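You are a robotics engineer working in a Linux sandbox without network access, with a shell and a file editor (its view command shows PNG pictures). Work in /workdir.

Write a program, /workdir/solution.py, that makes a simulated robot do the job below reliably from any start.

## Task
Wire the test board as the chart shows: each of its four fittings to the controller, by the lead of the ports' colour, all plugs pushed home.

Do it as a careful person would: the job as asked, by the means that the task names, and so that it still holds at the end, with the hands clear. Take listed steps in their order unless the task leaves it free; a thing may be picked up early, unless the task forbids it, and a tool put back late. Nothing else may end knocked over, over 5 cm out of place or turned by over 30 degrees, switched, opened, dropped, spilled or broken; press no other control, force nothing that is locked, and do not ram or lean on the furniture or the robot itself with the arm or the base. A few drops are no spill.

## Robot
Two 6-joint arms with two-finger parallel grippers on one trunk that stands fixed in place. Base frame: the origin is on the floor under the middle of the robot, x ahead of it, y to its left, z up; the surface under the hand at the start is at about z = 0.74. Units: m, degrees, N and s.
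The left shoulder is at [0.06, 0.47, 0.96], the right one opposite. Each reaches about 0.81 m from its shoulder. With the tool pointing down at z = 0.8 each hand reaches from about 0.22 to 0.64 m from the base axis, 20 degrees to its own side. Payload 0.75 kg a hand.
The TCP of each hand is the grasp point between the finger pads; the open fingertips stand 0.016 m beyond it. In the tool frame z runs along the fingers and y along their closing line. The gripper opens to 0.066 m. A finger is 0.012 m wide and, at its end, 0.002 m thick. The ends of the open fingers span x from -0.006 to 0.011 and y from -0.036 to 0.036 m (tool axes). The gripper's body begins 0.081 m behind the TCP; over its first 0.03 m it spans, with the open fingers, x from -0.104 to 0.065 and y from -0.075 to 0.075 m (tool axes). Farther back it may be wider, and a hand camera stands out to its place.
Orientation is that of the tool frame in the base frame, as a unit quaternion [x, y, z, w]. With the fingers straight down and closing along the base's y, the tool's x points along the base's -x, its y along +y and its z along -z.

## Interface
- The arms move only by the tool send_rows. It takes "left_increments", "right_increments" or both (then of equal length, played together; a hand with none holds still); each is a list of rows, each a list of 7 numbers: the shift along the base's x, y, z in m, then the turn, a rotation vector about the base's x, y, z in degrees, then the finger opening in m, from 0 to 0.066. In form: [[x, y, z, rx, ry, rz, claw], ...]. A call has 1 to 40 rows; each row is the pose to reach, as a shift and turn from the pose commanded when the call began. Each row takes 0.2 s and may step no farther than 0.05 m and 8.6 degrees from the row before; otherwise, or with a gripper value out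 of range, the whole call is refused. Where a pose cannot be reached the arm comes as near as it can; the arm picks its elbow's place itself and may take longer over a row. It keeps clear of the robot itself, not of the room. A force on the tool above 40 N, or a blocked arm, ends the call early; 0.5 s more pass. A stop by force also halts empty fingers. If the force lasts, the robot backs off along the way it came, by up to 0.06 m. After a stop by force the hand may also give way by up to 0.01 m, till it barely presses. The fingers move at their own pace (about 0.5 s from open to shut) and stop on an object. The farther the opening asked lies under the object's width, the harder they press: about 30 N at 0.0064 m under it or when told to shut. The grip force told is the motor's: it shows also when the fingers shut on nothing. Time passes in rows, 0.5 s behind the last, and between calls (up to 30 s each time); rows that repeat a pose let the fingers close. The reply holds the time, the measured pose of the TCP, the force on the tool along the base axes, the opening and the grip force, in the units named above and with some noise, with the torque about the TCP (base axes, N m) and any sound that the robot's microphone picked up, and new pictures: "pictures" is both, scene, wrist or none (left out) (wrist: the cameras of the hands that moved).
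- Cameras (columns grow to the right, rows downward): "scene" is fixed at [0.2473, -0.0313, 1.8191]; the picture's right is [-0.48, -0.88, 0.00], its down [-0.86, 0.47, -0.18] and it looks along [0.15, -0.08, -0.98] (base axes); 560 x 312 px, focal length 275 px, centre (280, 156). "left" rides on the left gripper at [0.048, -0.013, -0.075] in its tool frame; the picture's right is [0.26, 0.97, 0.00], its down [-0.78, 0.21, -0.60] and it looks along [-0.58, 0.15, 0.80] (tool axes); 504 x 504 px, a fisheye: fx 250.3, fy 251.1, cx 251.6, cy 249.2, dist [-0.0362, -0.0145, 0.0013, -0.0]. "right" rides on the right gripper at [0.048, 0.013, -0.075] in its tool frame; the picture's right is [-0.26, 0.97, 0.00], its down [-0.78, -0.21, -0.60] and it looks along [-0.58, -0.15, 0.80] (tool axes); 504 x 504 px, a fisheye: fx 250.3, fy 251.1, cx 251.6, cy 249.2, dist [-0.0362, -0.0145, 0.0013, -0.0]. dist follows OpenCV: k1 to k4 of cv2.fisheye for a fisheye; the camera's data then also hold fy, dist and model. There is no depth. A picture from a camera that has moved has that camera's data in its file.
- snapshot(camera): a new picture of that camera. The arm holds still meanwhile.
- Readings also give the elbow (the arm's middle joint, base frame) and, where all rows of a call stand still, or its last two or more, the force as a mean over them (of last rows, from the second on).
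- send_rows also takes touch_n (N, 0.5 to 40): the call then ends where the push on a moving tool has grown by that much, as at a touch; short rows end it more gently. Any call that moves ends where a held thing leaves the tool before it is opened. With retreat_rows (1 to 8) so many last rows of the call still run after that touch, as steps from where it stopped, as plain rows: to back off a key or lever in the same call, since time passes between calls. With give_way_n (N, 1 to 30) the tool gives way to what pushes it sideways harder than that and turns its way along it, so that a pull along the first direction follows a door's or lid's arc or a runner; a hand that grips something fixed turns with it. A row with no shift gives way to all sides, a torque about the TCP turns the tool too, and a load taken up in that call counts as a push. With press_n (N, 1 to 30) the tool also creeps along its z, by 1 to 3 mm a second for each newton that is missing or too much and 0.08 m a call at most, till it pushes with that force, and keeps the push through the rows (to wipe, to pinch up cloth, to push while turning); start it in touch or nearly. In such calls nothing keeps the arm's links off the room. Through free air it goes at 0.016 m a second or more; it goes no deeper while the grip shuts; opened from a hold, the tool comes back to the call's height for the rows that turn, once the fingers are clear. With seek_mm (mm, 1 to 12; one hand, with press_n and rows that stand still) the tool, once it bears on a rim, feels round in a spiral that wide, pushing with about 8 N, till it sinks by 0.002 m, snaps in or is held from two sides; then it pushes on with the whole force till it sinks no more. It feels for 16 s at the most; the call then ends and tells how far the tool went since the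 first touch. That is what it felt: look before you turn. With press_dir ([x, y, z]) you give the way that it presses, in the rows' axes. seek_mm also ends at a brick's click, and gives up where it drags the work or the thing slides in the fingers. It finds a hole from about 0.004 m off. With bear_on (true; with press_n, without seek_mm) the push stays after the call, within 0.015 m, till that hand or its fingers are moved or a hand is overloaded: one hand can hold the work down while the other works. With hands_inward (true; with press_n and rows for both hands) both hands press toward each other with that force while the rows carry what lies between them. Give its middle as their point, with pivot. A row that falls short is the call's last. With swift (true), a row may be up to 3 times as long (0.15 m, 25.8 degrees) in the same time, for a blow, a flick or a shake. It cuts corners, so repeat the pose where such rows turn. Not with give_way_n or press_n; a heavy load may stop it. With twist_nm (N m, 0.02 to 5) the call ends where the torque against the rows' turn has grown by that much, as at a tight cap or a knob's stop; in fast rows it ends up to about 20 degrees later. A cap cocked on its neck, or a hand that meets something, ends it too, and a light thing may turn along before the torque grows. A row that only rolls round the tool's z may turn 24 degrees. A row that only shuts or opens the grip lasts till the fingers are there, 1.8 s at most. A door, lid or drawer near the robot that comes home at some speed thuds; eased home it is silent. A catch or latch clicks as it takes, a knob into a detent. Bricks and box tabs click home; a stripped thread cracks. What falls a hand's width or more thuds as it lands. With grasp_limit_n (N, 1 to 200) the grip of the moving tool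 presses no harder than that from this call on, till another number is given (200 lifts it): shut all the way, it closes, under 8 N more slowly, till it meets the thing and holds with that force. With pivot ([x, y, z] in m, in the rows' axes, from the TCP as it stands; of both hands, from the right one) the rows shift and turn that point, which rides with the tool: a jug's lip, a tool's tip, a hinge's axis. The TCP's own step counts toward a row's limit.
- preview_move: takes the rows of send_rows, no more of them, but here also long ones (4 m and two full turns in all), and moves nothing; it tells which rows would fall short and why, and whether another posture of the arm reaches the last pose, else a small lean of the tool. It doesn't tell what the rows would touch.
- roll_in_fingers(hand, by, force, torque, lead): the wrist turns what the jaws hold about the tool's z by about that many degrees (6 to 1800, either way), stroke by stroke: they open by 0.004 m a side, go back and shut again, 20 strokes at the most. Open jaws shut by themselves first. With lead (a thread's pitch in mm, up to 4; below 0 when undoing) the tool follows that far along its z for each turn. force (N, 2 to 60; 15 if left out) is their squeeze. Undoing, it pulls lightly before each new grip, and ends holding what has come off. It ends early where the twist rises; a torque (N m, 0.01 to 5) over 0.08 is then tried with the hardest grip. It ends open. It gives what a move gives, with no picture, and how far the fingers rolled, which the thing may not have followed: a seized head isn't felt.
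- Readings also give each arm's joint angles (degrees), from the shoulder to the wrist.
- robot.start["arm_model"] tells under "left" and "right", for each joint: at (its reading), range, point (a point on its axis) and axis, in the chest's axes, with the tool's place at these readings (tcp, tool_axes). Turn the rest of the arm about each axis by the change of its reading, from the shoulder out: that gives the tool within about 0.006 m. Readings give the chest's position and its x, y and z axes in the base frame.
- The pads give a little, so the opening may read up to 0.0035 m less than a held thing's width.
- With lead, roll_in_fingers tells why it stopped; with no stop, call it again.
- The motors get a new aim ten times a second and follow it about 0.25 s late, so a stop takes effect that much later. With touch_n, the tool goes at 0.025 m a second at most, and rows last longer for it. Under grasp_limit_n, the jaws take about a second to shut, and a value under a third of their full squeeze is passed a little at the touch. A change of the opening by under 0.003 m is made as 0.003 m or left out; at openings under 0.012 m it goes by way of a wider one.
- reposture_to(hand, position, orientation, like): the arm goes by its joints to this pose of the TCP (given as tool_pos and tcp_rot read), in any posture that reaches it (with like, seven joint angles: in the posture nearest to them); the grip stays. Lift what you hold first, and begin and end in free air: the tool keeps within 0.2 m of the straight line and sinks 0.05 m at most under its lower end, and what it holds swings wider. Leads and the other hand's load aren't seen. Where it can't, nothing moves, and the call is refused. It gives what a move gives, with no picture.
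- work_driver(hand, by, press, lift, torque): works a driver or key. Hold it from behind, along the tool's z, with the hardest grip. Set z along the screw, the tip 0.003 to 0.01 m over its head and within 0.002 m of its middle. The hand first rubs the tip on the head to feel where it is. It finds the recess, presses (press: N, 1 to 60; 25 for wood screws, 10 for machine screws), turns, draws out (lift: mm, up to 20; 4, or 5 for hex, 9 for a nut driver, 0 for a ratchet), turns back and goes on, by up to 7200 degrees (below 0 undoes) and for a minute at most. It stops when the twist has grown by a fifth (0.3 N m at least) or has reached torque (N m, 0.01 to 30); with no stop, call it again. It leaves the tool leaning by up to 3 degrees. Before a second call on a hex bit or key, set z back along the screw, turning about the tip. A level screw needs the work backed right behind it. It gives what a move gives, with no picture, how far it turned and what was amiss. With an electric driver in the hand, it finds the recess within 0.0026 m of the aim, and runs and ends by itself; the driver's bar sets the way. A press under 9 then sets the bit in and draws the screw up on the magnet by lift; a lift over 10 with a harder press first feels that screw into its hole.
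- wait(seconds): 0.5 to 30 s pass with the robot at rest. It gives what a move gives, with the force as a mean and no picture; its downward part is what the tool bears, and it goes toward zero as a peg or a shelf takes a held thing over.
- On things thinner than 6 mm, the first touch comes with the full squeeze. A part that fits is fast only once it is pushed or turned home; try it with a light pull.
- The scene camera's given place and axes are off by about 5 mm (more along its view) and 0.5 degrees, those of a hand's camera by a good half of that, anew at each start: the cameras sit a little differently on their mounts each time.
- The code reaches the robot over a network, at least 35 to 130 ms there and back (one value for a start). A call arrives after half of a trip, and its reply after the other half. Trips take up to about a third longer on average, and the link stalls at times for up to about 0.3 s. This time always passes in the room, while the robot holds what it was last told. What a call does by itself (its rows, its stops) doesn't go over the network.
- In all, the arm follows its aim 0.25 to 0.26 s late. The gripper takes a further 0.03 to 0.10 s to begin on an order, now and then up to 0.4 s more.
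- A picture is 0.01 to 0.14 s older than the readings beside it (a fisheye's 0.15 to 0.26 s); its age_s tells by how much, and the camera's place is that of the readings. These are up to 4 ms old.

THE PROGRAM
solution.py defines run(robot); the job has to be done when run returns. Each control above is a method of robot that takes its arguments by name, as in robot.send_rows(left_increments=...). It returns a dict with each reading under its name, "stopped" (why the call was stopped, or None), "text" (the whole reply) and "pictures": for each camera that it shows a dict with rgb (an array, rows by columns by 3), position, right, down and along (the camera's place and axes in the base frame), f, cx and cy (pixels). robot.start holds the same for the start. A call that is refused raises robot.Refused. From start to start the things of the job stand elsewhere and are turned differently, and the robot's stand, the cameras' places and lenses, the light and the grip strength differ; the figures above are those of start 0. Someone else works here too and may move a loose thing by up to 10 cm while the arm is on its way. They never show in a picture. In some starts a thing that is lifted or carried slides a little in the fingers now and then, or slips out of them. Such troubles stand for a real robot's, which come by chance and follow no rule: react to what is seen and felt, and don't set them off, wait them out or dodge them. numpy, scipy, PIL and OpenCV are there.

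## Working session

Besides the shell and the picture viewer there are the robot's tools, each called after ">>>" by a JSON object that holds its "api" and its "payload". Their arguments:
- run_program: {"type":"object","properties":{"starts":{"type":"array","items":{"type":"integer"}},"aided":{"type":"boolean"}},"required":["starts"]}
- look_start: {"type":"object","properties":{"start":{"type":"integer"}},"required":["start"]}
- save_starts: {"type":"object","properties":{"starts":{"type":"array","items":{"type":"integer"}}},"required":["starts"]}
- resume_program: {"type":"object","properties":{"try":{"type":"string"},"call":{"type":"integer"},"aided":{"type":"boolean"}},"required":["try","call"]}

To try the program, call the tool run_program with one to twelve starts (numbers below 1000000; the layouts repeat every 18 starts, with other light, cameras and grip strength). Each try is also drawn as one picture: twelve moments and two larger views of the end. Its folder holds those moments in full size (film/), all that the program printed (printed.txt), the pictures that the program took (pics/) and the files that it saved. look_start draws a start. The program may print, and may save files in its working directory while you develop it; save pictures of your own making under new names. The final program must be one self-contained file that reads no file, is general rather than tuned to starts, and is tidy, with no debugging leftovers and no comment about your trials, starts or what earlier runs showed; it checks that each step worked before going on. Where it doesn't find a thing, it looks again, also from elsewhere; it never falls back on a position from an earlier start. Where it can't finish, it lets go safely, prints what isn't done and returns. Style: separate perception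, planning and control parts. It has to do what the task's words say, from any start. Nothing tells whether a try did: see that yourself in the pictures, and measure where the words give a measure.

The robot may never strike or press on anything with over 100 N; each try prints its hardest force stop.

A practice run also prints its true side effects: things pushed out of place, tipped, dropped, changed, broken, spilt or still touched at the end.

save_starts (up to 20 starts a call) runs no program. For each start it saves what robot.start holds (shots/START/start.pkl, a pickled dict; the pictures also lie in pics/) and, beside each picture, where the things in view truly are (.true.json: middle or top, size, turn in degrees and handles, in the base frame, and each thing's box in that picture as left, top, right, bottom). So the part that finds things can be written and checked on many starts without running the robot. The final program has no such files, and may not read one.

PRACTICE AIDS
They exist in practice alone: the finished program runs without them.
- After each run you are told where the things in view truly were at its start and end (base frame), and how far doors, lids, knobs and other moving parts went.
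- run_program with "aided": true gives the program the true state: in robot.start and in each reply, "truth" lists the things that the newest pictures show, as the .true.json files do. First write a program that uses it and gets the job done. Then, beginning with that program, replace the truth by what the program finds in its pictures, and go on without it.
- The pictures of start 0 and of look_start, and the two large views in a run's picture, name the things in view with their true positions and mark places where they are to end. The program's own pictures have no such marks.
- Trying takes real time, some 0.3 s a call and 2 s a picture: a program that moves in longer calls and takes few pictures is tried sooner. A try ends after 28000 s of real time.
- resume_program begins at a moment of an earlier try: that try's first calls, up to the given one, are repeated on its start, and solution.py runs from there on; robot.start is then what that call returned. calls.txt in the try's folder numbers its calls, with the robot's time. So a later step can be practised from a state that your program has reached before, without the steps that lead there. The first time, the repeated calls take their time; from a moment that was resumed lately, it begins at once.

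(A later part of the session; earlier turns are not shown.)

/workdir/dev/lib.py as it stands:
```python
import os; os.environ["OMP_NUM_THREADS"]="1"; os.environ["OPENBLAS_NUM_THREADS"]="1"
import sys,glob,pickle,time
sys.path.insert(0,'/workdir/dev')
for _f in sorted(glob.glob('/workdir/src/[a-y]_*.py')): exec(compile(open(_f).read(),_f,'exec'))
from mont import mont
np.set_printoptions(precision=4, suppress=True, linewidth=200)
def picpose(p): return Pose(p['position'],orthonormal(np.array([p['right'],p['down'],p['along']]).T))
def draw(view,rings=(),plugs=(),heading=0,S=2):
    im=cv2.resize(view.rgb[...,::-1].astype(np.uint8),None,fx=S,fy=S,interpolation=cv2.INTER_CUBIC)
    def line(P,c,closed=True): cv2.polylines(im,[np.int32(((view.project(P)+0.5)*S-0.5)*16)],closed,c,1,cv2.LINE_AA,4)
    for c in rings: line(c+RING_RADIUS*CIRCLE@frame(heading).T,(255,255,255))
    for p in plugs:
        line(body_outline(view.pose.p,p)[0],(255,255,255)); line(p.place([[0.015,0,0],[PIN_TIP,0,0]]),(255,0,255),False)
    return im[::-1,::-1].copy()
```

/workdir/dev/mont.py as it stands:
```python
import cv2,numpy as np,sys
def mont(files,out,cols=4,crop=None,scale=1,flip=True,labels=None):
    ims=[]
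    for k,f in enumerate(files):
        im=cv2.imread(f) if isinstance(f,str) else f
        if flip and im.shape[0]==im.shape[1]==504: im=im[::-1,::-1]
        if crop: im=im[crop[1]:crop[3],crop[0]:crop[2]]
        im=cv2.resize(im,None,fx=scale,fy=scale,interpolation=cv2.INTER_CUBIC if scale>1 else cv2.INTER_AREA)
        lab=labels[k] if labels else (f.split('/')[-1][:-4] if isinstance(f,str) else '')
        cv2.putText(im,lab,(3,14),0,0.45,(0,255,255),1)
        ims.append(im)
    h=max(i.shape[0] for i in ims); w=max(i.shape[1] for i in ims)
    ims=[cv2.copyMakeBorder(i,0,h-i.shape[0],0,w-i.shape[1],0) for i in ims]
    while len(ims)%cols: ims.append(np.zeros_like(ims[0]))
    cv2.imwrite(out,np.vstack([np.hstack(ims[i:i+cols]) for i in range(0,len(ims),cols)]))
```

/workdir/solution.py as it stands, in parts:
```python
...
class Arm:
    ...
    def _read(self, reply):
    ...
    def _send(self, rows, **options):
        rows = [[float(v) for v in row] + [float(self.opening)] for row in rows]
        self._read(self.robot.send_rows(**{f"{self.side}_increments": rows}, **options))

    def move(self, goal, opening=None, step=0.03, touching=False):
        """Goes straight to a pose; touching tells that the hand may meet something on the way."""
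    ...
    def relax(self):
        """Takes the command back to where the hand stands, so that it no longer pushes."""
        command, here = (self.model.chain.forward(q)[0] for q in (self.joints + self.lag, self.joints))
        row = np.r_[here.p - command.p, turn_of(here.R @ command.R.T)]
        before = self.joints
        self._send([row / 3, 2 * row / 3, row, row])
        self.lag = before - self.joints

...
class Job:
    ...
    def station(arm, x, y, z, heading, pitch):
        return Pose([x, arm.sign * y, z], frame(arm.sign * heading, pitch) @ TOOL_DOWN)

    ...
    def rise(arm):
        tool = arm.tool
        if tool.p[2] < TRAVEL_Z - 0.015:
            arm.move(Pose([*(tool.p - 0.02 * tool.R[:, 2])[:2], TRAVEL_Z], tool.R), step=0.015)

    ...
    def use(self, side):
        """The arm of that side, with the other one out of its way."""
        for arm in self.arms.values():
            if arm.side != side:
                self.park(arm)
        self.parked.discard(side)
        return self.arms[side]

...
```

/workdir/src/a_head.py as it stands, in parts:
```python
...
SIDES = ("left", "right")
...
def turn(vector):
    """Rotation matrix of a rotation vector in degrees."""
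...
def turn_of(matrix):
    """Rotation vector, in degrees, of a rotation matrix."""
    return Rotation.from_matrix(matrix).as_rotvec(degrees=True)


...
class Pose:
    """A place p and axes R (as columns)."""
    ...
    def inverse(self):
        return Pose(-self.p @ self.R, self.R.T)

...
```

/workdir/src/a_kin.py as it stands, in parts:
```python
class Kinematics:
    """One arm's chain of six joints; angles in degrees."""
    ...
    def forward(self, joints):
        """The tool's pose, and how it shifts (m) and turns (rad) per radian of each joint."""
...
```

```bash
cd /workdir; cat > dev/p.py <<'E'
import sys,glob,pickle,re,numpy as np
np.set_printoptions(precision=1,suppress=True,linewidth=200)
for d in sorted(glob.glob(f'/workdir/runs/{sys.argv[1]}*')):
    LOG,C=pickle.load(open(d+'/log.pkl','rb')); print(d.split('/')[-1])
    def tr(e):
        T=[t for t in e['truth'] if t['name']==e['colour']+' plug']; t=min(T,key=lambda t:np.linalg.norm(e['plug'][0]-t['centre']))
        return '%d,%d,%d y%+d t%+d'%(*np.round(np.array(t['centre'])*1000),t['yaw']+90,t['tilt']-90)
    for e in LOG:
        if e['tag']=='push':
            b,n=[[x for x in LOG if x['tag']==t and x['n']<e['n']][-1] for t in('before','enter')]; r=C[e['n']-1][2]; s=e['side']
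            if len(sys.argv)>2 and 'snap' in e['a'][1]: continue
            print(' ',e['n'],e['colour'][0],s[0],tr(b),'|',tr(n),'|',tr(e),'|',e['a'][0],np.round(r[s+'_wrist_force']),'%.0fs'%(r['time_s']-C[e['n']-2][2]['time_s']),e['a'][1],(r['stopped'] or '')[29:75].strip(),np.round(e['joints'][3:5]))
E
python3 dev/p.py 012
```

```text
012_start1
  39 b r 514,-130,778 y+1 t+0 | 520,-129,778 y+1 t+0 | 525,-130,778 y+0 t+3 | [ 5.6 -0.  -3.2] [-1. -1.  1.] 9s  : it sank and bears again, or is held from two [-30.  42.]
  47 b r 513,-130,778 y-1 t+5 | 520,-130,778 y+0 t+5 | 529,-130,779 y+0 t+1 | [11.2 -0.  -2. ] [0. 1. 4.] 9s snap : the force on the tool passed its limit at 40 [-26.  44.]
  69 y l 514,249,779 y+0 t+0 | 521,250,779 y+0 t-1 | 529,250,779 y+0 t+0 | [10.6  1.1 -2.8] [-2.  1.  2.] 9s snap it sank and bears again, or is held from two [-22.  36.]
  93 r l 513,82,778 y+0 t+0 | 521,85,777 y+0 t+0 | 529,85,778 y+0 t+2 | [10.   0.2 -2.5] [ 0. -2.  3.] 8s snap it sank and bears again, or is held from two [-29.  48.]
  116 r l 516,360,780 y+0 t+1 | 521,360,779 y+0 t+1 | 529,360,779 y+0 t+0 | [ 9.4  0.9 -0.9] [-2.  1.  4.] 7s snap it sank and bears again, or is held from two [-34.  31.]
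  138 y l 516,135,778 y-1 t+2 | 521,135,778 y-1 t+2 | 529,135,778 y+0 t+2 | [ 8.7 -0.1 -0.9] [-1.  1.  3.] 8s snap it sank and bears again, or is held from two [-32.  41.]
  161 g l 514,34,776 y-1 t+2 | 520,34,774 y-1 t+2 | 520,38,772 y-3 t+0 | [ 0.9  0.9 -9. ] [-28.  11.  -4.] 17s   [-21.  46.]
  191 b r 515,-14,780 y+0 t+0 | 520,-15,779 y+0 t+0 | 529,-15,779 y-1 t+0 | [ 9.6  0.7 -1.5] [2. 4. 3.] 4s snap : the force on the tool passed its limit at 40 [-31.  46.]
  212 g r 514,-240,781 y+0 t-2 | 519,-240,779 y+1 t-1 | 529,-240,780 y+0 t-2 | [10.5  0.2 -1.5] [-1.  0.  4.] 3s snap : it sank and bears again, or is held from two [-21.  36.]
  241 g r 513,35,779 y-1 t-3 | 520,35,780 y-1 t-3 | 525,35,778 y+0 t+2 | [ 7.   2.1 -4.5] [-2. -4.  2.] 4s  : it sank and bears again, or is held from two [-16.  34.]
  250 g r 514,37,778 y+0 t+5 | 520,36,777 y+0 t+4 | 523,37,775 y+0 t+10 | [ 4.1  3.6 -7.3] [-2. -2.  4.] 7s  : the force on the tool passed its limit at 40 [-13.  37.]
  259 g r 512,34,775 y-1 t+13 | 518,36,780 y-1 t+13 | 520,44,778 y+5 t+13 | [ 3.5 11.6 -0.8] [ 3.  2. -1.] 14s  : the arm was blocked; the commanded pose is n [-7. 35.]
  289 g r 515,36,780 y+0 t+1 | 520,35,779 y+0 t+0 | 529,35,779 y-1 t+1 | [ 9.4  0.8 -0.7] [-7. -8.  1.] 6s snap : it sank and bears again, or is held from two [-43.  39.]
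012_start4
  41 g r 464,-16,779 y+0 t-1 | 470,-15,779 y+0 t-1 | 479,-15,779 y+0 t+0 | [10.6  0.4 -1.6] [-2. -6.  0.] 4s snap : it sank and bears again, or is held from two [-26.  48.]
  64 g r 463,-288,780 y+0 t-2 | 468,-290,778 y+0 t-2 | 479,-290,778 y-1 t+3 | [11.4 -1.5 -3.7] [-3. -2.  3.] 4s snap : it sank and bears again, or is held from two [-37.  36.]
  84 b r 464,-179,780 y+0 t+0 | 470,-178,779 y+0 t-1 | 479,-180,779 y+0 t+0 | [11.  -0.1 -2.3] [-0.  0.  4.] 6s snap : it sank and bears again, or is held from two [-16.  46.]
  116 r l 466,35,779 y+0 t+1 | 470,34,776 y+1 t+0 | 472,38,776 y-6 t+7 | [ 3.9  0.4 -4.4] [-5.  5.  1.] 17s  it sank and bears again, or is held from two [-29.  49.]
  127 r l 464,36,776 y+0 t+10 | 468,35,777 y+0 t+10 | 475,35,782 y+0 t-7 | [ 8.6 -0.6  1.8] [ 3. -6.  3.] 18s  the force on the tool passed its limit at 40 [-26.  60.]
  135 r l 463,34,779 y+0 t-1 | 470,33,780 y+0 t-1 | 479,35,778 y-1 t+2 | [11.2 -0.1 -2.9] [-4.  5.  1.] 12s snap it sank and bears again, or is held from two [-28.  55.]
  156 y l 464,200,779 y+0 t+1 | 470,200,778 y+0 t+2 | 479,200,779 y+1 t+1 | [10.4 -0.6 -2.8] [-2.  1.  0.] 11s snap it sank and bears again, or is held from two [-68.  30.]
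  178 r l 465,310,780 y+0 t+0 | 470,310,779 y+0 t+0 | 475,310,778 y+0 t+3 | [ 6.3  0.2 -2.1] [ 0. -1.  4.] 3s  it sank and bears again, or is held from two [-40.  32.]
  186 r l 466,309,780 y+0 t+4 | 470,310,778 y+0 t+4 | 479,310,780 y+0 t-4 | [10.2 -0.1 -0.6] [ 0. -1.  4.] 13s snap it sank and bears again, or is held from two [-32.  37.]
  222 b r 465,-62,780 y+0 t+2 | 470,-67,777 y+0 t+1 | 479,-65,778 y+1 t+3 | [ 9.2  0.4 -2.6] [-4. -5.  0.] 13s snap : it sank and bears again, or is held from two [-30.  49.]
012_start7
  55 r l 466,134,780 y+0 t+1 | 471,135,778 y+1 t+1 | 479,135,779 y+0 t+0 | [ 9.3  0.8 -1.7] [0. 0. 3.] 11s snap it sank and bears again, or is held from two [154. -42.]
012_start8
  41 y l 463,200,780 y+0 t-1 | 470,200,779 y+0 t+0 | 479,200,779 y+0 t-1 | [11.1  0.3 -1.7] [ 0. -2.  4.] 4s snap it sank and bears again, or is held from two [-26.  31.]
  63 r l 463,34,779 y+0 t+1 | 470,35,779 y+0 t+1 | 479,35,779 y+0 t+0 | [10.7  0.2 -1.6] [-6.  8. -1.] 5s snap it sank and bears again, or is held from two [-20.  54.]
  90 g l 466,-16,779 y+0 t+3 | 470,-17,778 y+0 t+3 | 475,-15,777 y-2 t+6 | [ 5.7  0.2 -3.6] [-25.  17.  -3.] 17s   [-39.  41.]
```

```bash
cd /workdir; cat > dev/v3.py <<'E'
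from lib import *
J6=[0,1,3,4,5,6]; np.set_printoptions(precision=2,suppress=True,linewidth=200)
LOG,C=pickle.load(open('runs/011_start1/log.pkl','rb')); S=pickle.load(open('shots/1/start.pkl','rb'))
side='left';k=Kinematics(S,side); cmd=None
for n,(nm,kw,r) in enumerate(C[:136],1):
    if side+'_increments' not in kw: continue
    q=np.array(r[side+'_joint angles'])[J6]; tool=Pose(r[side+'_tool_pos'],Rotation.from_quat(r[side+'_tcp_rot']).as_matrix()); row=np.array(kw[side+'_increments'][-1])
    if r['stopped']: cmd=tool
    elif cmd is not None: cmd=Pose(cmd.p+row[:3],turn(row[3:6])@cmd.R)
    if cmd is None or n<106: continue
    qc=k.inverse(cmd,q)[0]; qr=k.inverse(tool,q)[0]; Jm=k.forward(q)[1]; W=np.r_[r[side+'_wrist_force'],r[side+'_moment']]
    print(n,'lag',qc-qr,'tau',-Jm.T@W,'W',W)
E
python3 dev/v3.py
```

```text
106 lag [0. 0. 0. 0. 0. 0.] tau [ 1.03 -0.12 -1.48  0.1  -1.17 -0.04] W [-4.2   5.7   1.5  -0.14 -0.08 -0.01]
107 lag [-0.01  0.02 -0.03  0.    0.01 -0.01] tau [ 0.58  0.06 -1.02  0.07 -0.87 -0.  ] W [-3.3   4.    1.4  -0.06 -0.06 -0.02]
108 lag [-0.02  0.04 -0.15 -0.27  0.44 -0.19] tau [-0.5   0.02 -0.22 -0.13 -0.22 -0.05] W [-1.4  -0.1   0.4   0.09  0.    0.08]
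109 lag [ 0.31 -1.58  1.37 -0.01 -0.19  0.21] tau [-0.38 -0.19  2.84  0.21  2.52  0.08] W [10.   -9.1  -3.7   0.01 -0.07 -0.08]
110 lag [ 0.27 -1.49  1.2  -0.06 -0.07  0.14] tau [-0.53 -0.25  2.5   0.14  2.28  0.06] W [ 8.5  -8.3  -3.2  -0.01 -0.11 -0.07]
111 lag [-0.16 -1.17  0.77  0.82  0.04  0.41] tau [-1.62 -0.35  2.51  0.09  2.34  0.08] W [  4.5  -10.5   -3.3   -0.04   0.08  -0.1 ]
113 lag [-0.37  0.52 -0.34  0.87 -0.29 -0.01] tau [ 0.43 -0.57 -2.42 -0.45 -1.68  0.05] W [-4.9   7.3   1.9   0.05  0.09 -0.01]
114 lag [ 0.02  0.58 -0.37  1.18 -0.19 -0.73] tau [ 1.24 -0.37 -2.42 -0.23 -1.78 -0.03] W [-4.    8.7   2.2  -0.1  -0.03 -0.03]
116 lag [-0.43  0.97 -0.45  1.02 -0.44 -0.1 ] tau [ 0.76  1.35 -1.35  0.01 -1.77  0.1 ] W [-3.9   7.    5.8   0.18  0.12  0.01]
118 lag [-0.34  0.9  -0.26  0.98 -0.29 -0.11] tau [-0.54  2.16  0.21  0.02 -0.75  0.05] W [-3.    2.    5.5   0.16  0.11  0.05]
119 lag [ 0.12 -1.34  0.8   0.84 -0.23 -0.04] tau [-0.61 -1.2   1.18  0.04  1.53 -0.03] W [ 3.7  -6.5  -4.3  -0.05 -0.07 -0.01]
120 lag [ 0.05 -0.94  0.01  0.35 -0.29 -0.36] tau [ 0.24 -2.26 -1.81 -0.25 -0.63 -0.06] W [-1.3   1.7  -3.3   0.04 -0.02  0.09]
121 lag [-0.22  0.5  -0.74  0.43  0.37 -0.61] tau [ 0.92 -0.22 -2.31 -0.22 -1.78 -0.14] W [-6.1   7.7   2.5   0.04  0.07  0.17]
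122 lag [-0.25  0.23 -0.5   0.49  0.2  -0.28] tau [ 0.76  0.16 -2.06 -0.07 -1.59  0.05] W [-6.1   7.9   2.9  -0.06  0.   -0.09]
124 lag [-0.29 -0.81  0.51 -0.15 -0.27  0.39] tau [-0.33 -0.77  0.45 -0.08  0.57 -0.02] W [ 2.6  -3.3  -2.3   0.02  0.08  0.03]
125 lag [-0.25 -0.73 -0.29 -0.01  0.16  0.16] tau [-0.18 -1.44 -0.75 -0.18 -0.07 -0.01] W [ 0.   -0.4  -2.4  -0.01  0.03  0.  ]
126 lag [ 0.08 -0.66  0.11  0.33  0.52 -0.34] tau [-0.6  -0.26  1.94  0.11  1.49  0.  ] W [ 6.3  -7.4  -3.    0.06  0.05  0.03]
127 lag [ 0.1  -0.31 -0.47  0.29  0.19 -0.19] tau [ 0.32 -1.05 -1.57 -0.2  -0.79 -0.06] W [-3.1   3.6  -0.6  -0.09 -0.07  0.03]
129 lag [-0.21  0.57 -0.96  0.46  0.86 -0.31] tau [ 0.46 -0.62 -2.88 -0.24 -1.96 -0.01] W [-8.4   8.8   2.2  -0.02 -0.07  0.01]
130 lag [-0.11  0.55 -0.97  0.6   0.78 -0.67] tau [ 0.8  -0.75 -2.72 -0.21 -1.82 -0.02] W [-7.2   8.5   1.7  -0.08 -0.03 -0.02]
131 lag [-0.02  0.39 -0.54  0.47  0.37 -0.68] tau [ 0.58 -0.7  -2.99 -0.24 -2.04 -0.02] W [-8.6   9.3   2.1  -0.06 -0.07 -0.01]
132 lag [ 0.04 -0.31  0.81 -0.02 -0.2  -0.11] tau [-0.45  1.07  1.91  0.04  1.07 -0.11] W [ 4.   -5.    0.1   0.01  0.08  0.13]
133 lag [-0.48  0.68 -0.94  0.24  0.3  -0.26] tau [ 0.01  0.17 -3.31 -0.41 -2.53 -0.08] W [-12.5   11.5    4.6   -0.11  -0.1    0.04]
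134 lag [-1.59  0.2  -1.04 -0.39 -0.21 -0.19] tau [-1.07 -1.35 -4.59 -0.87 -3.05 -0.11] W [-15.2   11.4    3.     0.03   0.1    0.13]
135 lag [-5.69 -1.4  -1.96 -2.79 -1.36 -0.05] tau [-7.26 -6.91 -8.94 -2.93 -4.25 -0.05] W [-26.5    8.6   -3.5    0.17   0.73   0.07]
136 lag [ 0.13  0.07 -0.32  0.24  0.2  -0.22] tau [ 0.53 -0.41 -2.81 -0.1  -2.07  0.  ] W [-9.3   9.6   2.6  -0.05 -0.22 -0.01]
```

```bash
cd /workdir; cat > dev/x_stiff.py <<'E'

def run(robot):
    import pickle
    job = Job(robot); rng = np.random.default_rng(0); rec = []
    for side in SIDES:
        arm = job.use(side)
        for x, y, hd, pitch in ((0.30, 0.22, 0, 15), (0.27, 0.08, 20, 25), (0.33, 0.12, -20, 5)):
            arm.move(job.station(arm, x, y, 0.83, hd, pitch), 0.0)
            arm.move(job.station(arm, x, y, 0.756, hd, pitch), step=0.01, touching=True)
            arm._send([[0, 0, -0.002 * k, 0, 0, 0] for k in range(1, 20)], touch_n=6)
            if not arm.stopped: continue
            cmd = arm.model.chain.forward(arm.joints)[0]; base = cmd
            for k in range(10):
                d = np.r_[rng.uniform(-1, 1, 2) * 0.016, -rng.uniform(0.012, 0.03)]; rv = rng.uniform(-1.5, 1.5, 3)
                new = Pose(arm.model.chain.forward(arm.joints)[0].p + d, turn(rv) @ base.R)
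                row = np.r_[new.p - cmd.p, turn_of(new.R @ cmd.R.T)]
                r = robot.send_rows(**{side + '_increments': [[float(v) for v in row * s] + [0.0] for s in (.25, .5, .75, 1, 1, 1, 1)]}); arm._read(r); cmd = new
                if arm.stopped: cmd = arm.model.chain.forward(arm.joints)[0]; continue
                rec.append((side, arm.model.chain.inverse(cmd, arm.joints)[0] - arm.joints, arm.model.chain.forward(arm.joints)[1], np.r_[r[side + '_wrist_force'], r[side + '_moment']]))
            arm.lag = arm.model.chain.inverse(cmd, arm.joints)[0] - arm.joints
            arm.relax(); job.rise(arm)
    pickle.dump(rec, open('stiff.pkl', 'wb'))
E
cat src/a_head.py src/a_kin.py src/[b-f]_*.py dev/x_stiff.py > solution.py
```

```text
(no output)
```

>>> {"api": "run_program", "payload": {"starts": [2]}}

```text
start 2: the program crashed; ended at 0 s after 1 calls; force stops 0; side effects: none; picture: runs/013_start2/film.png
truly, at the start (base frame, m): red lead middle [0.334, 0.115, 0.743]; red plug middle [0.449, 0.086, 0.747], turned -119.0 degrees; red plug middle [0.421, 0.033, 0.747], turned -119.0 degrees; yellow lead middle [0.389, 0.281, 0.743]; yellow plug middle [0.502, 0.243, 0.747], turned -123.0 degrees; yellow plug middle [0.469, 0.193, 0.747], turned -123.0 degrees; blue lead middle [0.395, -0.283, 0.743]; blue plug middle [0.511, -0.307, 0.747], turned -87.0 degrees; blue plug middle [0.508, -0.248, 0.747], turned -87.0 degrees; green lead middle [0.381, -0.07, 0.743]; green plug middle [0.499, -0.086, 0.747], turned -83.0 degrees; green plug middle [0.492, -0.027, 0.747], turned -83.0 degrees
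truly, at the end (base frame, m): red lead middle [0.334, 0.115, 0.743]; red plug middle [0.449, 0.086, 0.747], turned -119.0 degrees; red plug middle [0.421, 0.033, 0.747], turned -119.0 degrees; yellow lead middle [0.389, 0.281, 0.743]; yellow plug middle [0.502, 0.243, 0.747], turned -123.0 degrees; yellow plug middle [0.469, 0.193, 0.747], turned -123.0 degrees; blue lead middle [0.395, -0.283, 0.743]; blue plug middle [0.511, -0.307, 0.747], turned -87.0 degrees; blue plug middle [0.508, -0.248, 0.747], turned -87.0 degrees; green lead middle [0.381, -0.07, 0.743]; green plug middle [0.499, -0.086, 0.747], turned -83.0 degrees; green plug middle [0.492, -0.027, 0.747], turned -83.0 degrees
Traceback (most recent call last):
  File "solution.py", line 967, in run
    arm = job.use(side)
  File "solution.py", line 781, in use
    self.park(arm)
    ~~~~~~~~~^^^^^
  File "solution.py", line 774, in park
    arm.move(self.station(arm, *PARKED))
    ~~~~~~~~^^^^^^^^^^^^^^^^^^^^^^^^^^^^
  File "solution.py", line 699, in move
    self._send(rows + rows[-1:])
    ~~~~~~~~~~^^^^^^^^^^^^^^^^^^
  File "solution.py", line 678, in _send
    self._read(self.robot.send_rows(**{f"{self.side}_increments": rows}, **options))
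               ~~~~~~~~~~~~~~~~~~~~^^^^^^^^^^^^^^^^^^^^^^^^^^^^^^^^^^^^^^^^^^^^^^^^
Refused: 0.0661 is not a number from 0 to 0.066
```

```bash
cd /workdir; cat > dev/v4.py <<'E'
from lib import *
rec=pickle.load(open(sorted(glob.glob('runs/*/stiff.pkl'))[-1],'rb'))
for side in SIDES:
    R=[r for r in rec if r[0]==side]; L=np.array([r[1] for r in R]); T=np.array([-r[2].T@r[3] for r in R]); print(side,len(R))
    for j in range(6):
        A=np.c_[L[:,j],np.ones(len(L))]; x=np.linalg.lstsq(A,T[:,j],rcond=None)[0]; print(j,'K %.0f b %.2f res %.2f | lag sd %.2f mean %.2f tau sd %.2f mean %.2f'%(x[0]*57.3,x[1],(A@x-T[:,j]).std(),L[:,j].std(),L[:,j].mean(),T[:,j].std(),T[:,j].mean()))
E
python3 dev/v4.py
```

```text
Traceback (most recent call last):
  File "/workdir/dev/v4.py", line 2, in <module>
    rec=pickle.load(open(sorted(glob.glob('runs/*/stiff.pkl'))[-1],'rb'))
                         ~~~~~~~~~~~~~~~~~~~~~~~~~~~~~~~~~~~~~^^^^
IndexError: list index out of range
```

```bash
cd /workdir; ls; ls src dev; wc -l src/*.py; cat build.sh; cat dev/x_stiff.py; cat dev/v4.py
```

```text
build.sh
dev
pics
runs
shots
solution.py
src
start0
tmp
dev:
base0.py
base1.py
base2.py
c.py
kin0.py
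lib.py
m1.py
mont.py
p.py
s.py
t1.py
t2.py
t3.py
t4.py
t5.py
t6.py
t7.py
t8.py
u1.py
u2.py
u3.py
u4.py
u5.py
u6.py
u7.py
u8.py
v1.py
v2.py
v3.py
v4.py
vis0.py
x_stiff.py

src:
a_head.py
a_kin.py
b_see.py
c_cal.py
d_plan.py
e_arm.py
f_job.py
z_dev.py
   90 src/a_head.py
   36 src/a_kin.py
  287 src/b_see.py
  119 src/c_cal.py
  109 src/d_plan.py
   97 src/e_arm.py
  223 src/f_job.py
   35 src/z_dev.py
  996 total
cd /workdir; cat src/a_head.py src/a_kin.py src/[b-f]_*.py src/z_dev.py > solution.py; python3 -c "import ast;ast.parse(open('/workdir/solution.py').read())"

def run(robot):
    import pickle
    job = Job(robot); rng = np.random.default_rng(0); rec = []
    for side in SIDES:
        arm = job.use(side)
        for x, y, hd, pitch in ((0.30, 0.22, 0, 15), (0.27, 0.08, 20, 25), (0.33, 0.12, -20, 5)):
            arm.move(job.station(arm, x, y, 0.83, hd, pitch), 0.0)
            arm.move(job.station(arm, x, y, 0.756, hd, pitch), step=0.01, touching=True)
            arm._send([[0, 0, -0.002 * k, 0, 0, 0] for k in range(1, 20)], touch_n=6)
            if not arm.stopped: continue
            cmd = arm.model.chain.forward(arm.joints)[0]; base = cmd
            for k in range(10):
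                d = np.r_[rng.uniform(-1, 1, 2) * 0.016, -rng.uniform(0.012, 0.03)]; rv = rng.uniform(-1.5, 1.5, 3)
                new = Pose(arm.model.chain.forward(arm.joints)[0].p + d, turn(rv) @ base.R)
                row = np.r_[new.p - cmd.p, turn_of(new.R @ cmd.R.T)]
                r = robot.send_rows(**{side + '_increments': [[float(v) for v in row * s] + [0.0] for s in (.25, .5, .75, 1, 1, 1, 1)]}); arm._read(r); cmd = new
                if arm.stopped: cmd = arm.model.chain.forward(arm.joints)[0]; continue
                rec.append((side, arm.model.chain.inverse(cmd, arm.joints)[0] - arm.joints, arm.model.chain.forward(arm.joints)[1], np.r_[r[side + '_wrist_force'], r[side + '_moment']]))
            arm.lag = arm.model.chain.inverse(cmd, arm.joints)[0] - arm.joints
            arm.relax(); job.rise(arm)
    pickle.dump(rec, open('stiff.pkl', 'wb'))
from lib import *
rec=pickle.load(open(sorted(glob.glob('runs/*/stiff.pkl'))[-1],'rb'))
for side in SIDES:
    R=[r for r in rec if r[0]==side]; L=np.array([r[1] for r in R]); T=np.array([-r[2].T@r[3] for r in R]); print(side,len(R))
    for j in range(6):
        A=np.c_[L[:,j],np.ones(len(L))]; x=np.linalg.lstsq(A,T[:,j],rcond=None)[0]; print(j,'K %.0f b %.2f res %.2f | lag sd %.2f mean %.2f tau sd %.2f mean %.2f'%(x[0]*57.3,x[1],(A@x-T[:,j]).std(),L[:,j].std(),L[:,j].mean(),T[:,j].std(),T[:,j].mean()))
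```

```bash
cd /workdir; cat src/a_head.py src/a_kin.py src/e_arm.py src/z_dev.py
```

```text
"""Wires the test board: each lead joins the two ports of its colour.

Parts: geometry, perception (ports, plugs, the arms' errors), planning, control, and the job.
"""
import itertools

import cv2
import numpy as np
from scipy import ndimage
from scipy.spatial.transform import Rotation

COLOURS = ("yellow", "red", "green", "blue")
SIDES = ("left", "right")

# Sizes of the parts, in metres. A plug's frame lies in the middle of its coloured body, x toward the pin.
TABLE_Z = 0.74
PORT_Z = TABLE_Z + 0.039
RING_RADIUS = 0.01035
BODY_HALF = np.array([0.015, 0.007, 0.0072])
BODY_ROUND = 0.0034
SLEEVE = np.array([[-0.016, 0.005], [-0.019, 0.0045], [-0.022, 0.004], [-0.025, 0.0032], [-0.029, 0.0022]])
PIN_TIP = 0.0245
PIN_LENGTH = 0.009
CORD_LENGTH = 0.39
FITTINGS_TOP = TABLE_Z + 0.125
LYING_Z = TABLE_Z + 0.007

UP = np.array([0.0, 0.0, 1.0])
TOOL_DOWN = np.diag([-1.0, 1.0, -1.0])


# ---------------------------------------------------------------- geometry

def unit(v):
    v = np.asarray(v, float)
    return v / np.maximum(np.linalg.norm(v, axis=-1, keepdims=True), 1e-12)


def turn(vector):
    """Rotation matrix of a rotation vector in degrees."""
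    v = np.radians(np.asarray(vector, float))
    angle = np.sqrt(v @ v)
    if angle < 1e-12:
        return np.eye(3)
    x, y, z = v / angle
    cross = np.array([[0, -z, y], [z, 0, -x], [-y, x, 0]])
    return np.eye(3) + np.sin(angle) * cross + (1 - np.cos(angle)) * cross @ cross


def turn_of(matrix):
    """Rotation vector, in degrees, of a rotation matrix."""
    return Rotation.from_matrix(matrix).as_rotvec(degrees=True)


def frame(heading, pitch=0.0, roll=0.0):
    """Axes turned by heading, rolled about their x, and with that x then raised by pitch."""
    return turn([0, 0, heading]) @ turn([roll, 0, 0]) @ turn([0, -pitch, 0])


def heading_of(direction):
    return np.degrees(np.arctan2(direction[1], direction[0]))


def wrap(angle):
    return (angle + 180) % 360 - 180


def orthonormal(matrix):
    u, _, vt = np.linalg.svd(np.asarray(matrix, float))
    return u @ vt


class Pose:
    """A place p and axes R (as columns)."""

    def __init__(self, p, R):
        self.p, self.R = np.array(p, float), np.array(R, float)

    def __matmul__(self, other):
        return Pose(self.p + self.R @ other.p, self.R @ other.R)

    def inverse(self):
        return Pose(-self.p @ self.R, self.R.T)

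    def place(self, points):
        return self.p + np.asarray(points, float) @ self.R.T

    def shifted(self, shift):
        return Pose(self.p + shift, self.R)


class Kinematics:
    """One arm's chain of six joints; angles in degrees."""

    def __init__(self, start, side):
        model = start["arm_model"][side]
        chest = Pose(start["chest position"], np.array(start["chest axes"]).T)
        self.used = [i for i, axis in enumerate(model["axis"]) if any(axis)]
        self.zero = np.array(model["at"])[self.used]
        self.low, self.high = np.array(model["range"])[self.used].T
        self.points = chest.place(np.array(model["point"])[self.used])
        self.axes = unit(np.array(model["axis"])[self.used] @ chest.R.T)
        self.tool = chest @ Pose(model["tcp"], orthonormal(np.array(model["tool_axes"]).T))

    def forward(self, joints):
        """The tool's pose, and how it shifts (m) and turns (rad) per radian of each joint."""
        p, R = np.zeros(3), np.eye(3)
        axes, points = np.empty((6, 3)), np.empty((6, 3))
        for i, angle in enumerate(joints - self.zero):
            axes[i], points[i] = R @ self.axes[i], p + R @ self.points[i]
            R = R @ turn(self.axes[i] * angle)
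            p = points[i] - R @ self.points[i]
        tool = Pose(p, R) @ self.tool
        return tool, np.vstack([np.cross(axes, tool.p - points).T, axes.T])

    def inverse(self, goal, joints):
        """The angles for the goal, searched from the given ones, and whether they reach it."""
        for _ in range(25):
            tool, slope = self.forward(joints)
            error = np.r_[goal.p - tool.p, np.radians(turn_of(goal.R @ tool.R.T))]
            if np.abs(error).max() < 1e-5:
                return joints, True
            step = np.linalg.solve(slope.T @ slope + 1e-6 * np.eye(6), slope.T @ error)
            joints = np.clip(joints + np.degrees(step) * min(1, 0.4 / np.abs(step).max()), self.low, self.high)
        return joints, False


# ---------------------------------------------------------------- control

class Setback(Exception):
    """A step did not work; the job goes on from a fresh look."""


class Arm:
    """Moves one hand to true poses, making up for the friction of its joints."""

    FRICTION = np.array([0.3, 0.72, 0.5, 0.17, 0.15, 0.2])  # degrees by which a moving joint trails its command

    def __init__(self, robot, side):
        self.robot, self.side = robot, side
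        self.sign = 1 if side == "left" else -1
        self.model = ArmModel(robot.start, side)
        self.lag = np.zeros(6)
        self._read(robot.start)
        self.opening = self.width

    def _read(self, reply):
        joints = np.array(reply[f"{self.side}_joint angles"])[self.model.chain.used]
        tool, slope = self.model.chain.forward(joints)
        shift = np.radians(slope[:3])
        rounding = np.linalg.solve(shift @ shift.T + 1e-5 * np.eye(3), reply[f"{self.side}_tool_pos"] - tool.p)
        self.joints = joints + shift.T @ rounding
        self.width = reply[f"{self.side}_width"]
        self.heard = str(reply.get("heard") or "")
        self.stopped = reply["stopped"]

    @property
    def tool(self):
        return self.model.tool(self.joints)

    def _send(self, rows, **options):
        rows = [[float(v) for v in row] + [float(self.opening)] for row in rows]
        self._read(self.robot.send_rows(**{f"{self.side}_increments": rows}, **options))

    def move(self, goal, opening=None, step=0.03, touching=False):
        """Goes straight to a pose; touching tells that the hand may meet something on the way."""
        chain = self.model.chain
        target, reached = self.model.joints_for(goal, self.joints)
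        if not reached:
            raise Setback(f"the {self.side} hand does not reach {goal.p.round(3)}")
        if opening is not None:
            self.opening = opening
        way = np.clip((target - self.joints) / 0.06, -1, 1)
        lag = self.FRICTION * way + 0.5 * (1 - np.abs(way)) * np.clip(self.lag, -self.FRICTION, self.FRICTION)
        first, last = self.joints + lag, target + lag
        command, begin, end = (chain.forward(q)[0] for q in (self.joints + self.lag, first, last))
        turns = [chain.forward(first + share * (last - first))[0].R for share in np.linspace(0, 1, 9)]
        fastest = 8 * max(np.linalg.norm(turn_of(b @ a.T)) for a, b in zip(turns, turns[1:]))
        count = int(np.clip(np.ceil(max(np.linalg.norm(end.p - begin.p) / step, fastest / 6)), 2, 38))
        rows = [np.r_[begin.p + share * (end.p - begin.p) - command.p,
                      turn_of(chain.forward(first + share * (last - first))[0].R @ command.R.T)]
                for share in np.arange(1, count + 1) / count]
        before = self.joints
        self._send(rows + rows[-1:])
        self.lag = last - self.joints
        if self.stopped:
            self.lag = np.zeros(6)
            raise Setback(f"the {self.side} hand was stopped: {self.stopped}")
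        if not touching:
            moved = self.joints - before
            self.lag = np.where(np.abs(moved) > 0.2, 0.3 * self.lag + 0.7 * self.FRICTION * np.sign(moved), self.lag)
            self.lag = np.clip(self.lag, -1.2 * self.FRICTION, 1.2 * self.FRICTION)

    def settle(self, goal, tolerance=0.0006, **options):
        """Goes to a pose in free air and corrects until the readings agree."""
        for _ in range(4):
            self.move(goal, **options)
            if np.linalg.norm(self.tool.p - goal.p) < tolerance:
                break

    def relax(self):
        """Takes the command back to where the hand stands, so that it no longer pushes."""
        command, here = (self.model.chain.forward(q)[0] for q in (self.joints + self.lag, self.joints))
        row = np.r_[here.p - command.p, turn_of(here.R @ command.R.T)]
        before = self.joints
        self._send([row / 3, 2 * row / 3, row, row])
        self.lag = before - self.joints

    def fingers(self, opening):
        self.opening = opening
        commanded = self.joints + self.lag
        self._send([np.zeros(6)] * 4)
        self.lag = commanded - self.joints

    def feel_for_hole(self, axis, force):
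        """Presses along the axis and feels round for the hole."""
        self._send([np.zeros(6)] * 2, press_n=force, press_dir=[float(v) for v in axis], seek_mm=5)
        self.lag = np.zeros(6)

    def look(self):
        picture = self.robot.snapshot(camera=self.side)["pictures"][self.side]
        return View(picture, self.model.camera(self.joints, self.model.error))



import pickle as _pk
np.set_printoptions(precision=3, suppress=True, linewidth=200)
_LOG = []; _ST = {}
def note(tag, *a, arm=None, colour=None, plug=None, view=None, hole=None, prior=None):
    extra = ''
    rec = dict(tag=tag, a=a, n=_ST['n'])
    if plug is not None:
        rec.update(side=arm.side, colour=colour, plug=(plug.p, plug.R), tool=(arm.tool.p, arm.tool.R), truth=_ST.get('truth'), joints=arm.joints)
        T = [t for t in _ST.get('truth') or [] if t['name'] == colour + ' plug']
        if T:
            t = min(T, key=lambda t: np.linalg.norm(plug.p - t['centre']))
            extra = 'true %s yaw %s tilt %s est-true %s' % (t['centre'], t['yaw'] + 90, t['tilt'], ((plug.p - t['centre']) * 1000).round(1))
    if view is not None: rec.update(cam=(view.pose.p, view.pose.R), pic=_ST['pic'])
    if prior is not None: rec.update(prior=(prior.p, prior.R))
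    if hole is not None: rec.update(hole=hole)
    _LOG.append(rec)
    _ST['out'].write(' '.join(['%d' % _ST['n'], tag] + [str(round(x, 4) if isinstance(x, float) else x) for x in a] + [extra]) + '\n'); _ST['out'].flush()
class _Spy:
    def __init__(s, robot): s.r = robot; s.start = robot.start; s.Refused = robot.Refused
    def __getattr__(s, name):
        def call(**kw):
            r = getattr(s.r, name)(**kw); _ST['n'] += 1
            if r.get('truth'): _ST['truth'] = r['truth']
            for p in r.get('pictures', {}).values(): _ST['pic'] = p
            _ST['calls'].append((name, kw, {k: v for k, v in r.items() if k not in ('pictures', 'truth', 'text')}))
            if 'pop' in str(r.get('heard')) or 'thud' in str(r.get('heard')): note('HEARD', r.get('heard'))
            return r
        return call
_run = run
def run(robot):
    _ST.update(n=0, out=open('notes.txt', 'w'), calls=[])
    try: _run(_Spy(robot))
    finally: _pk.dump((_LOG, _ST['calls']), open('log.pkl', 'wb'))
```

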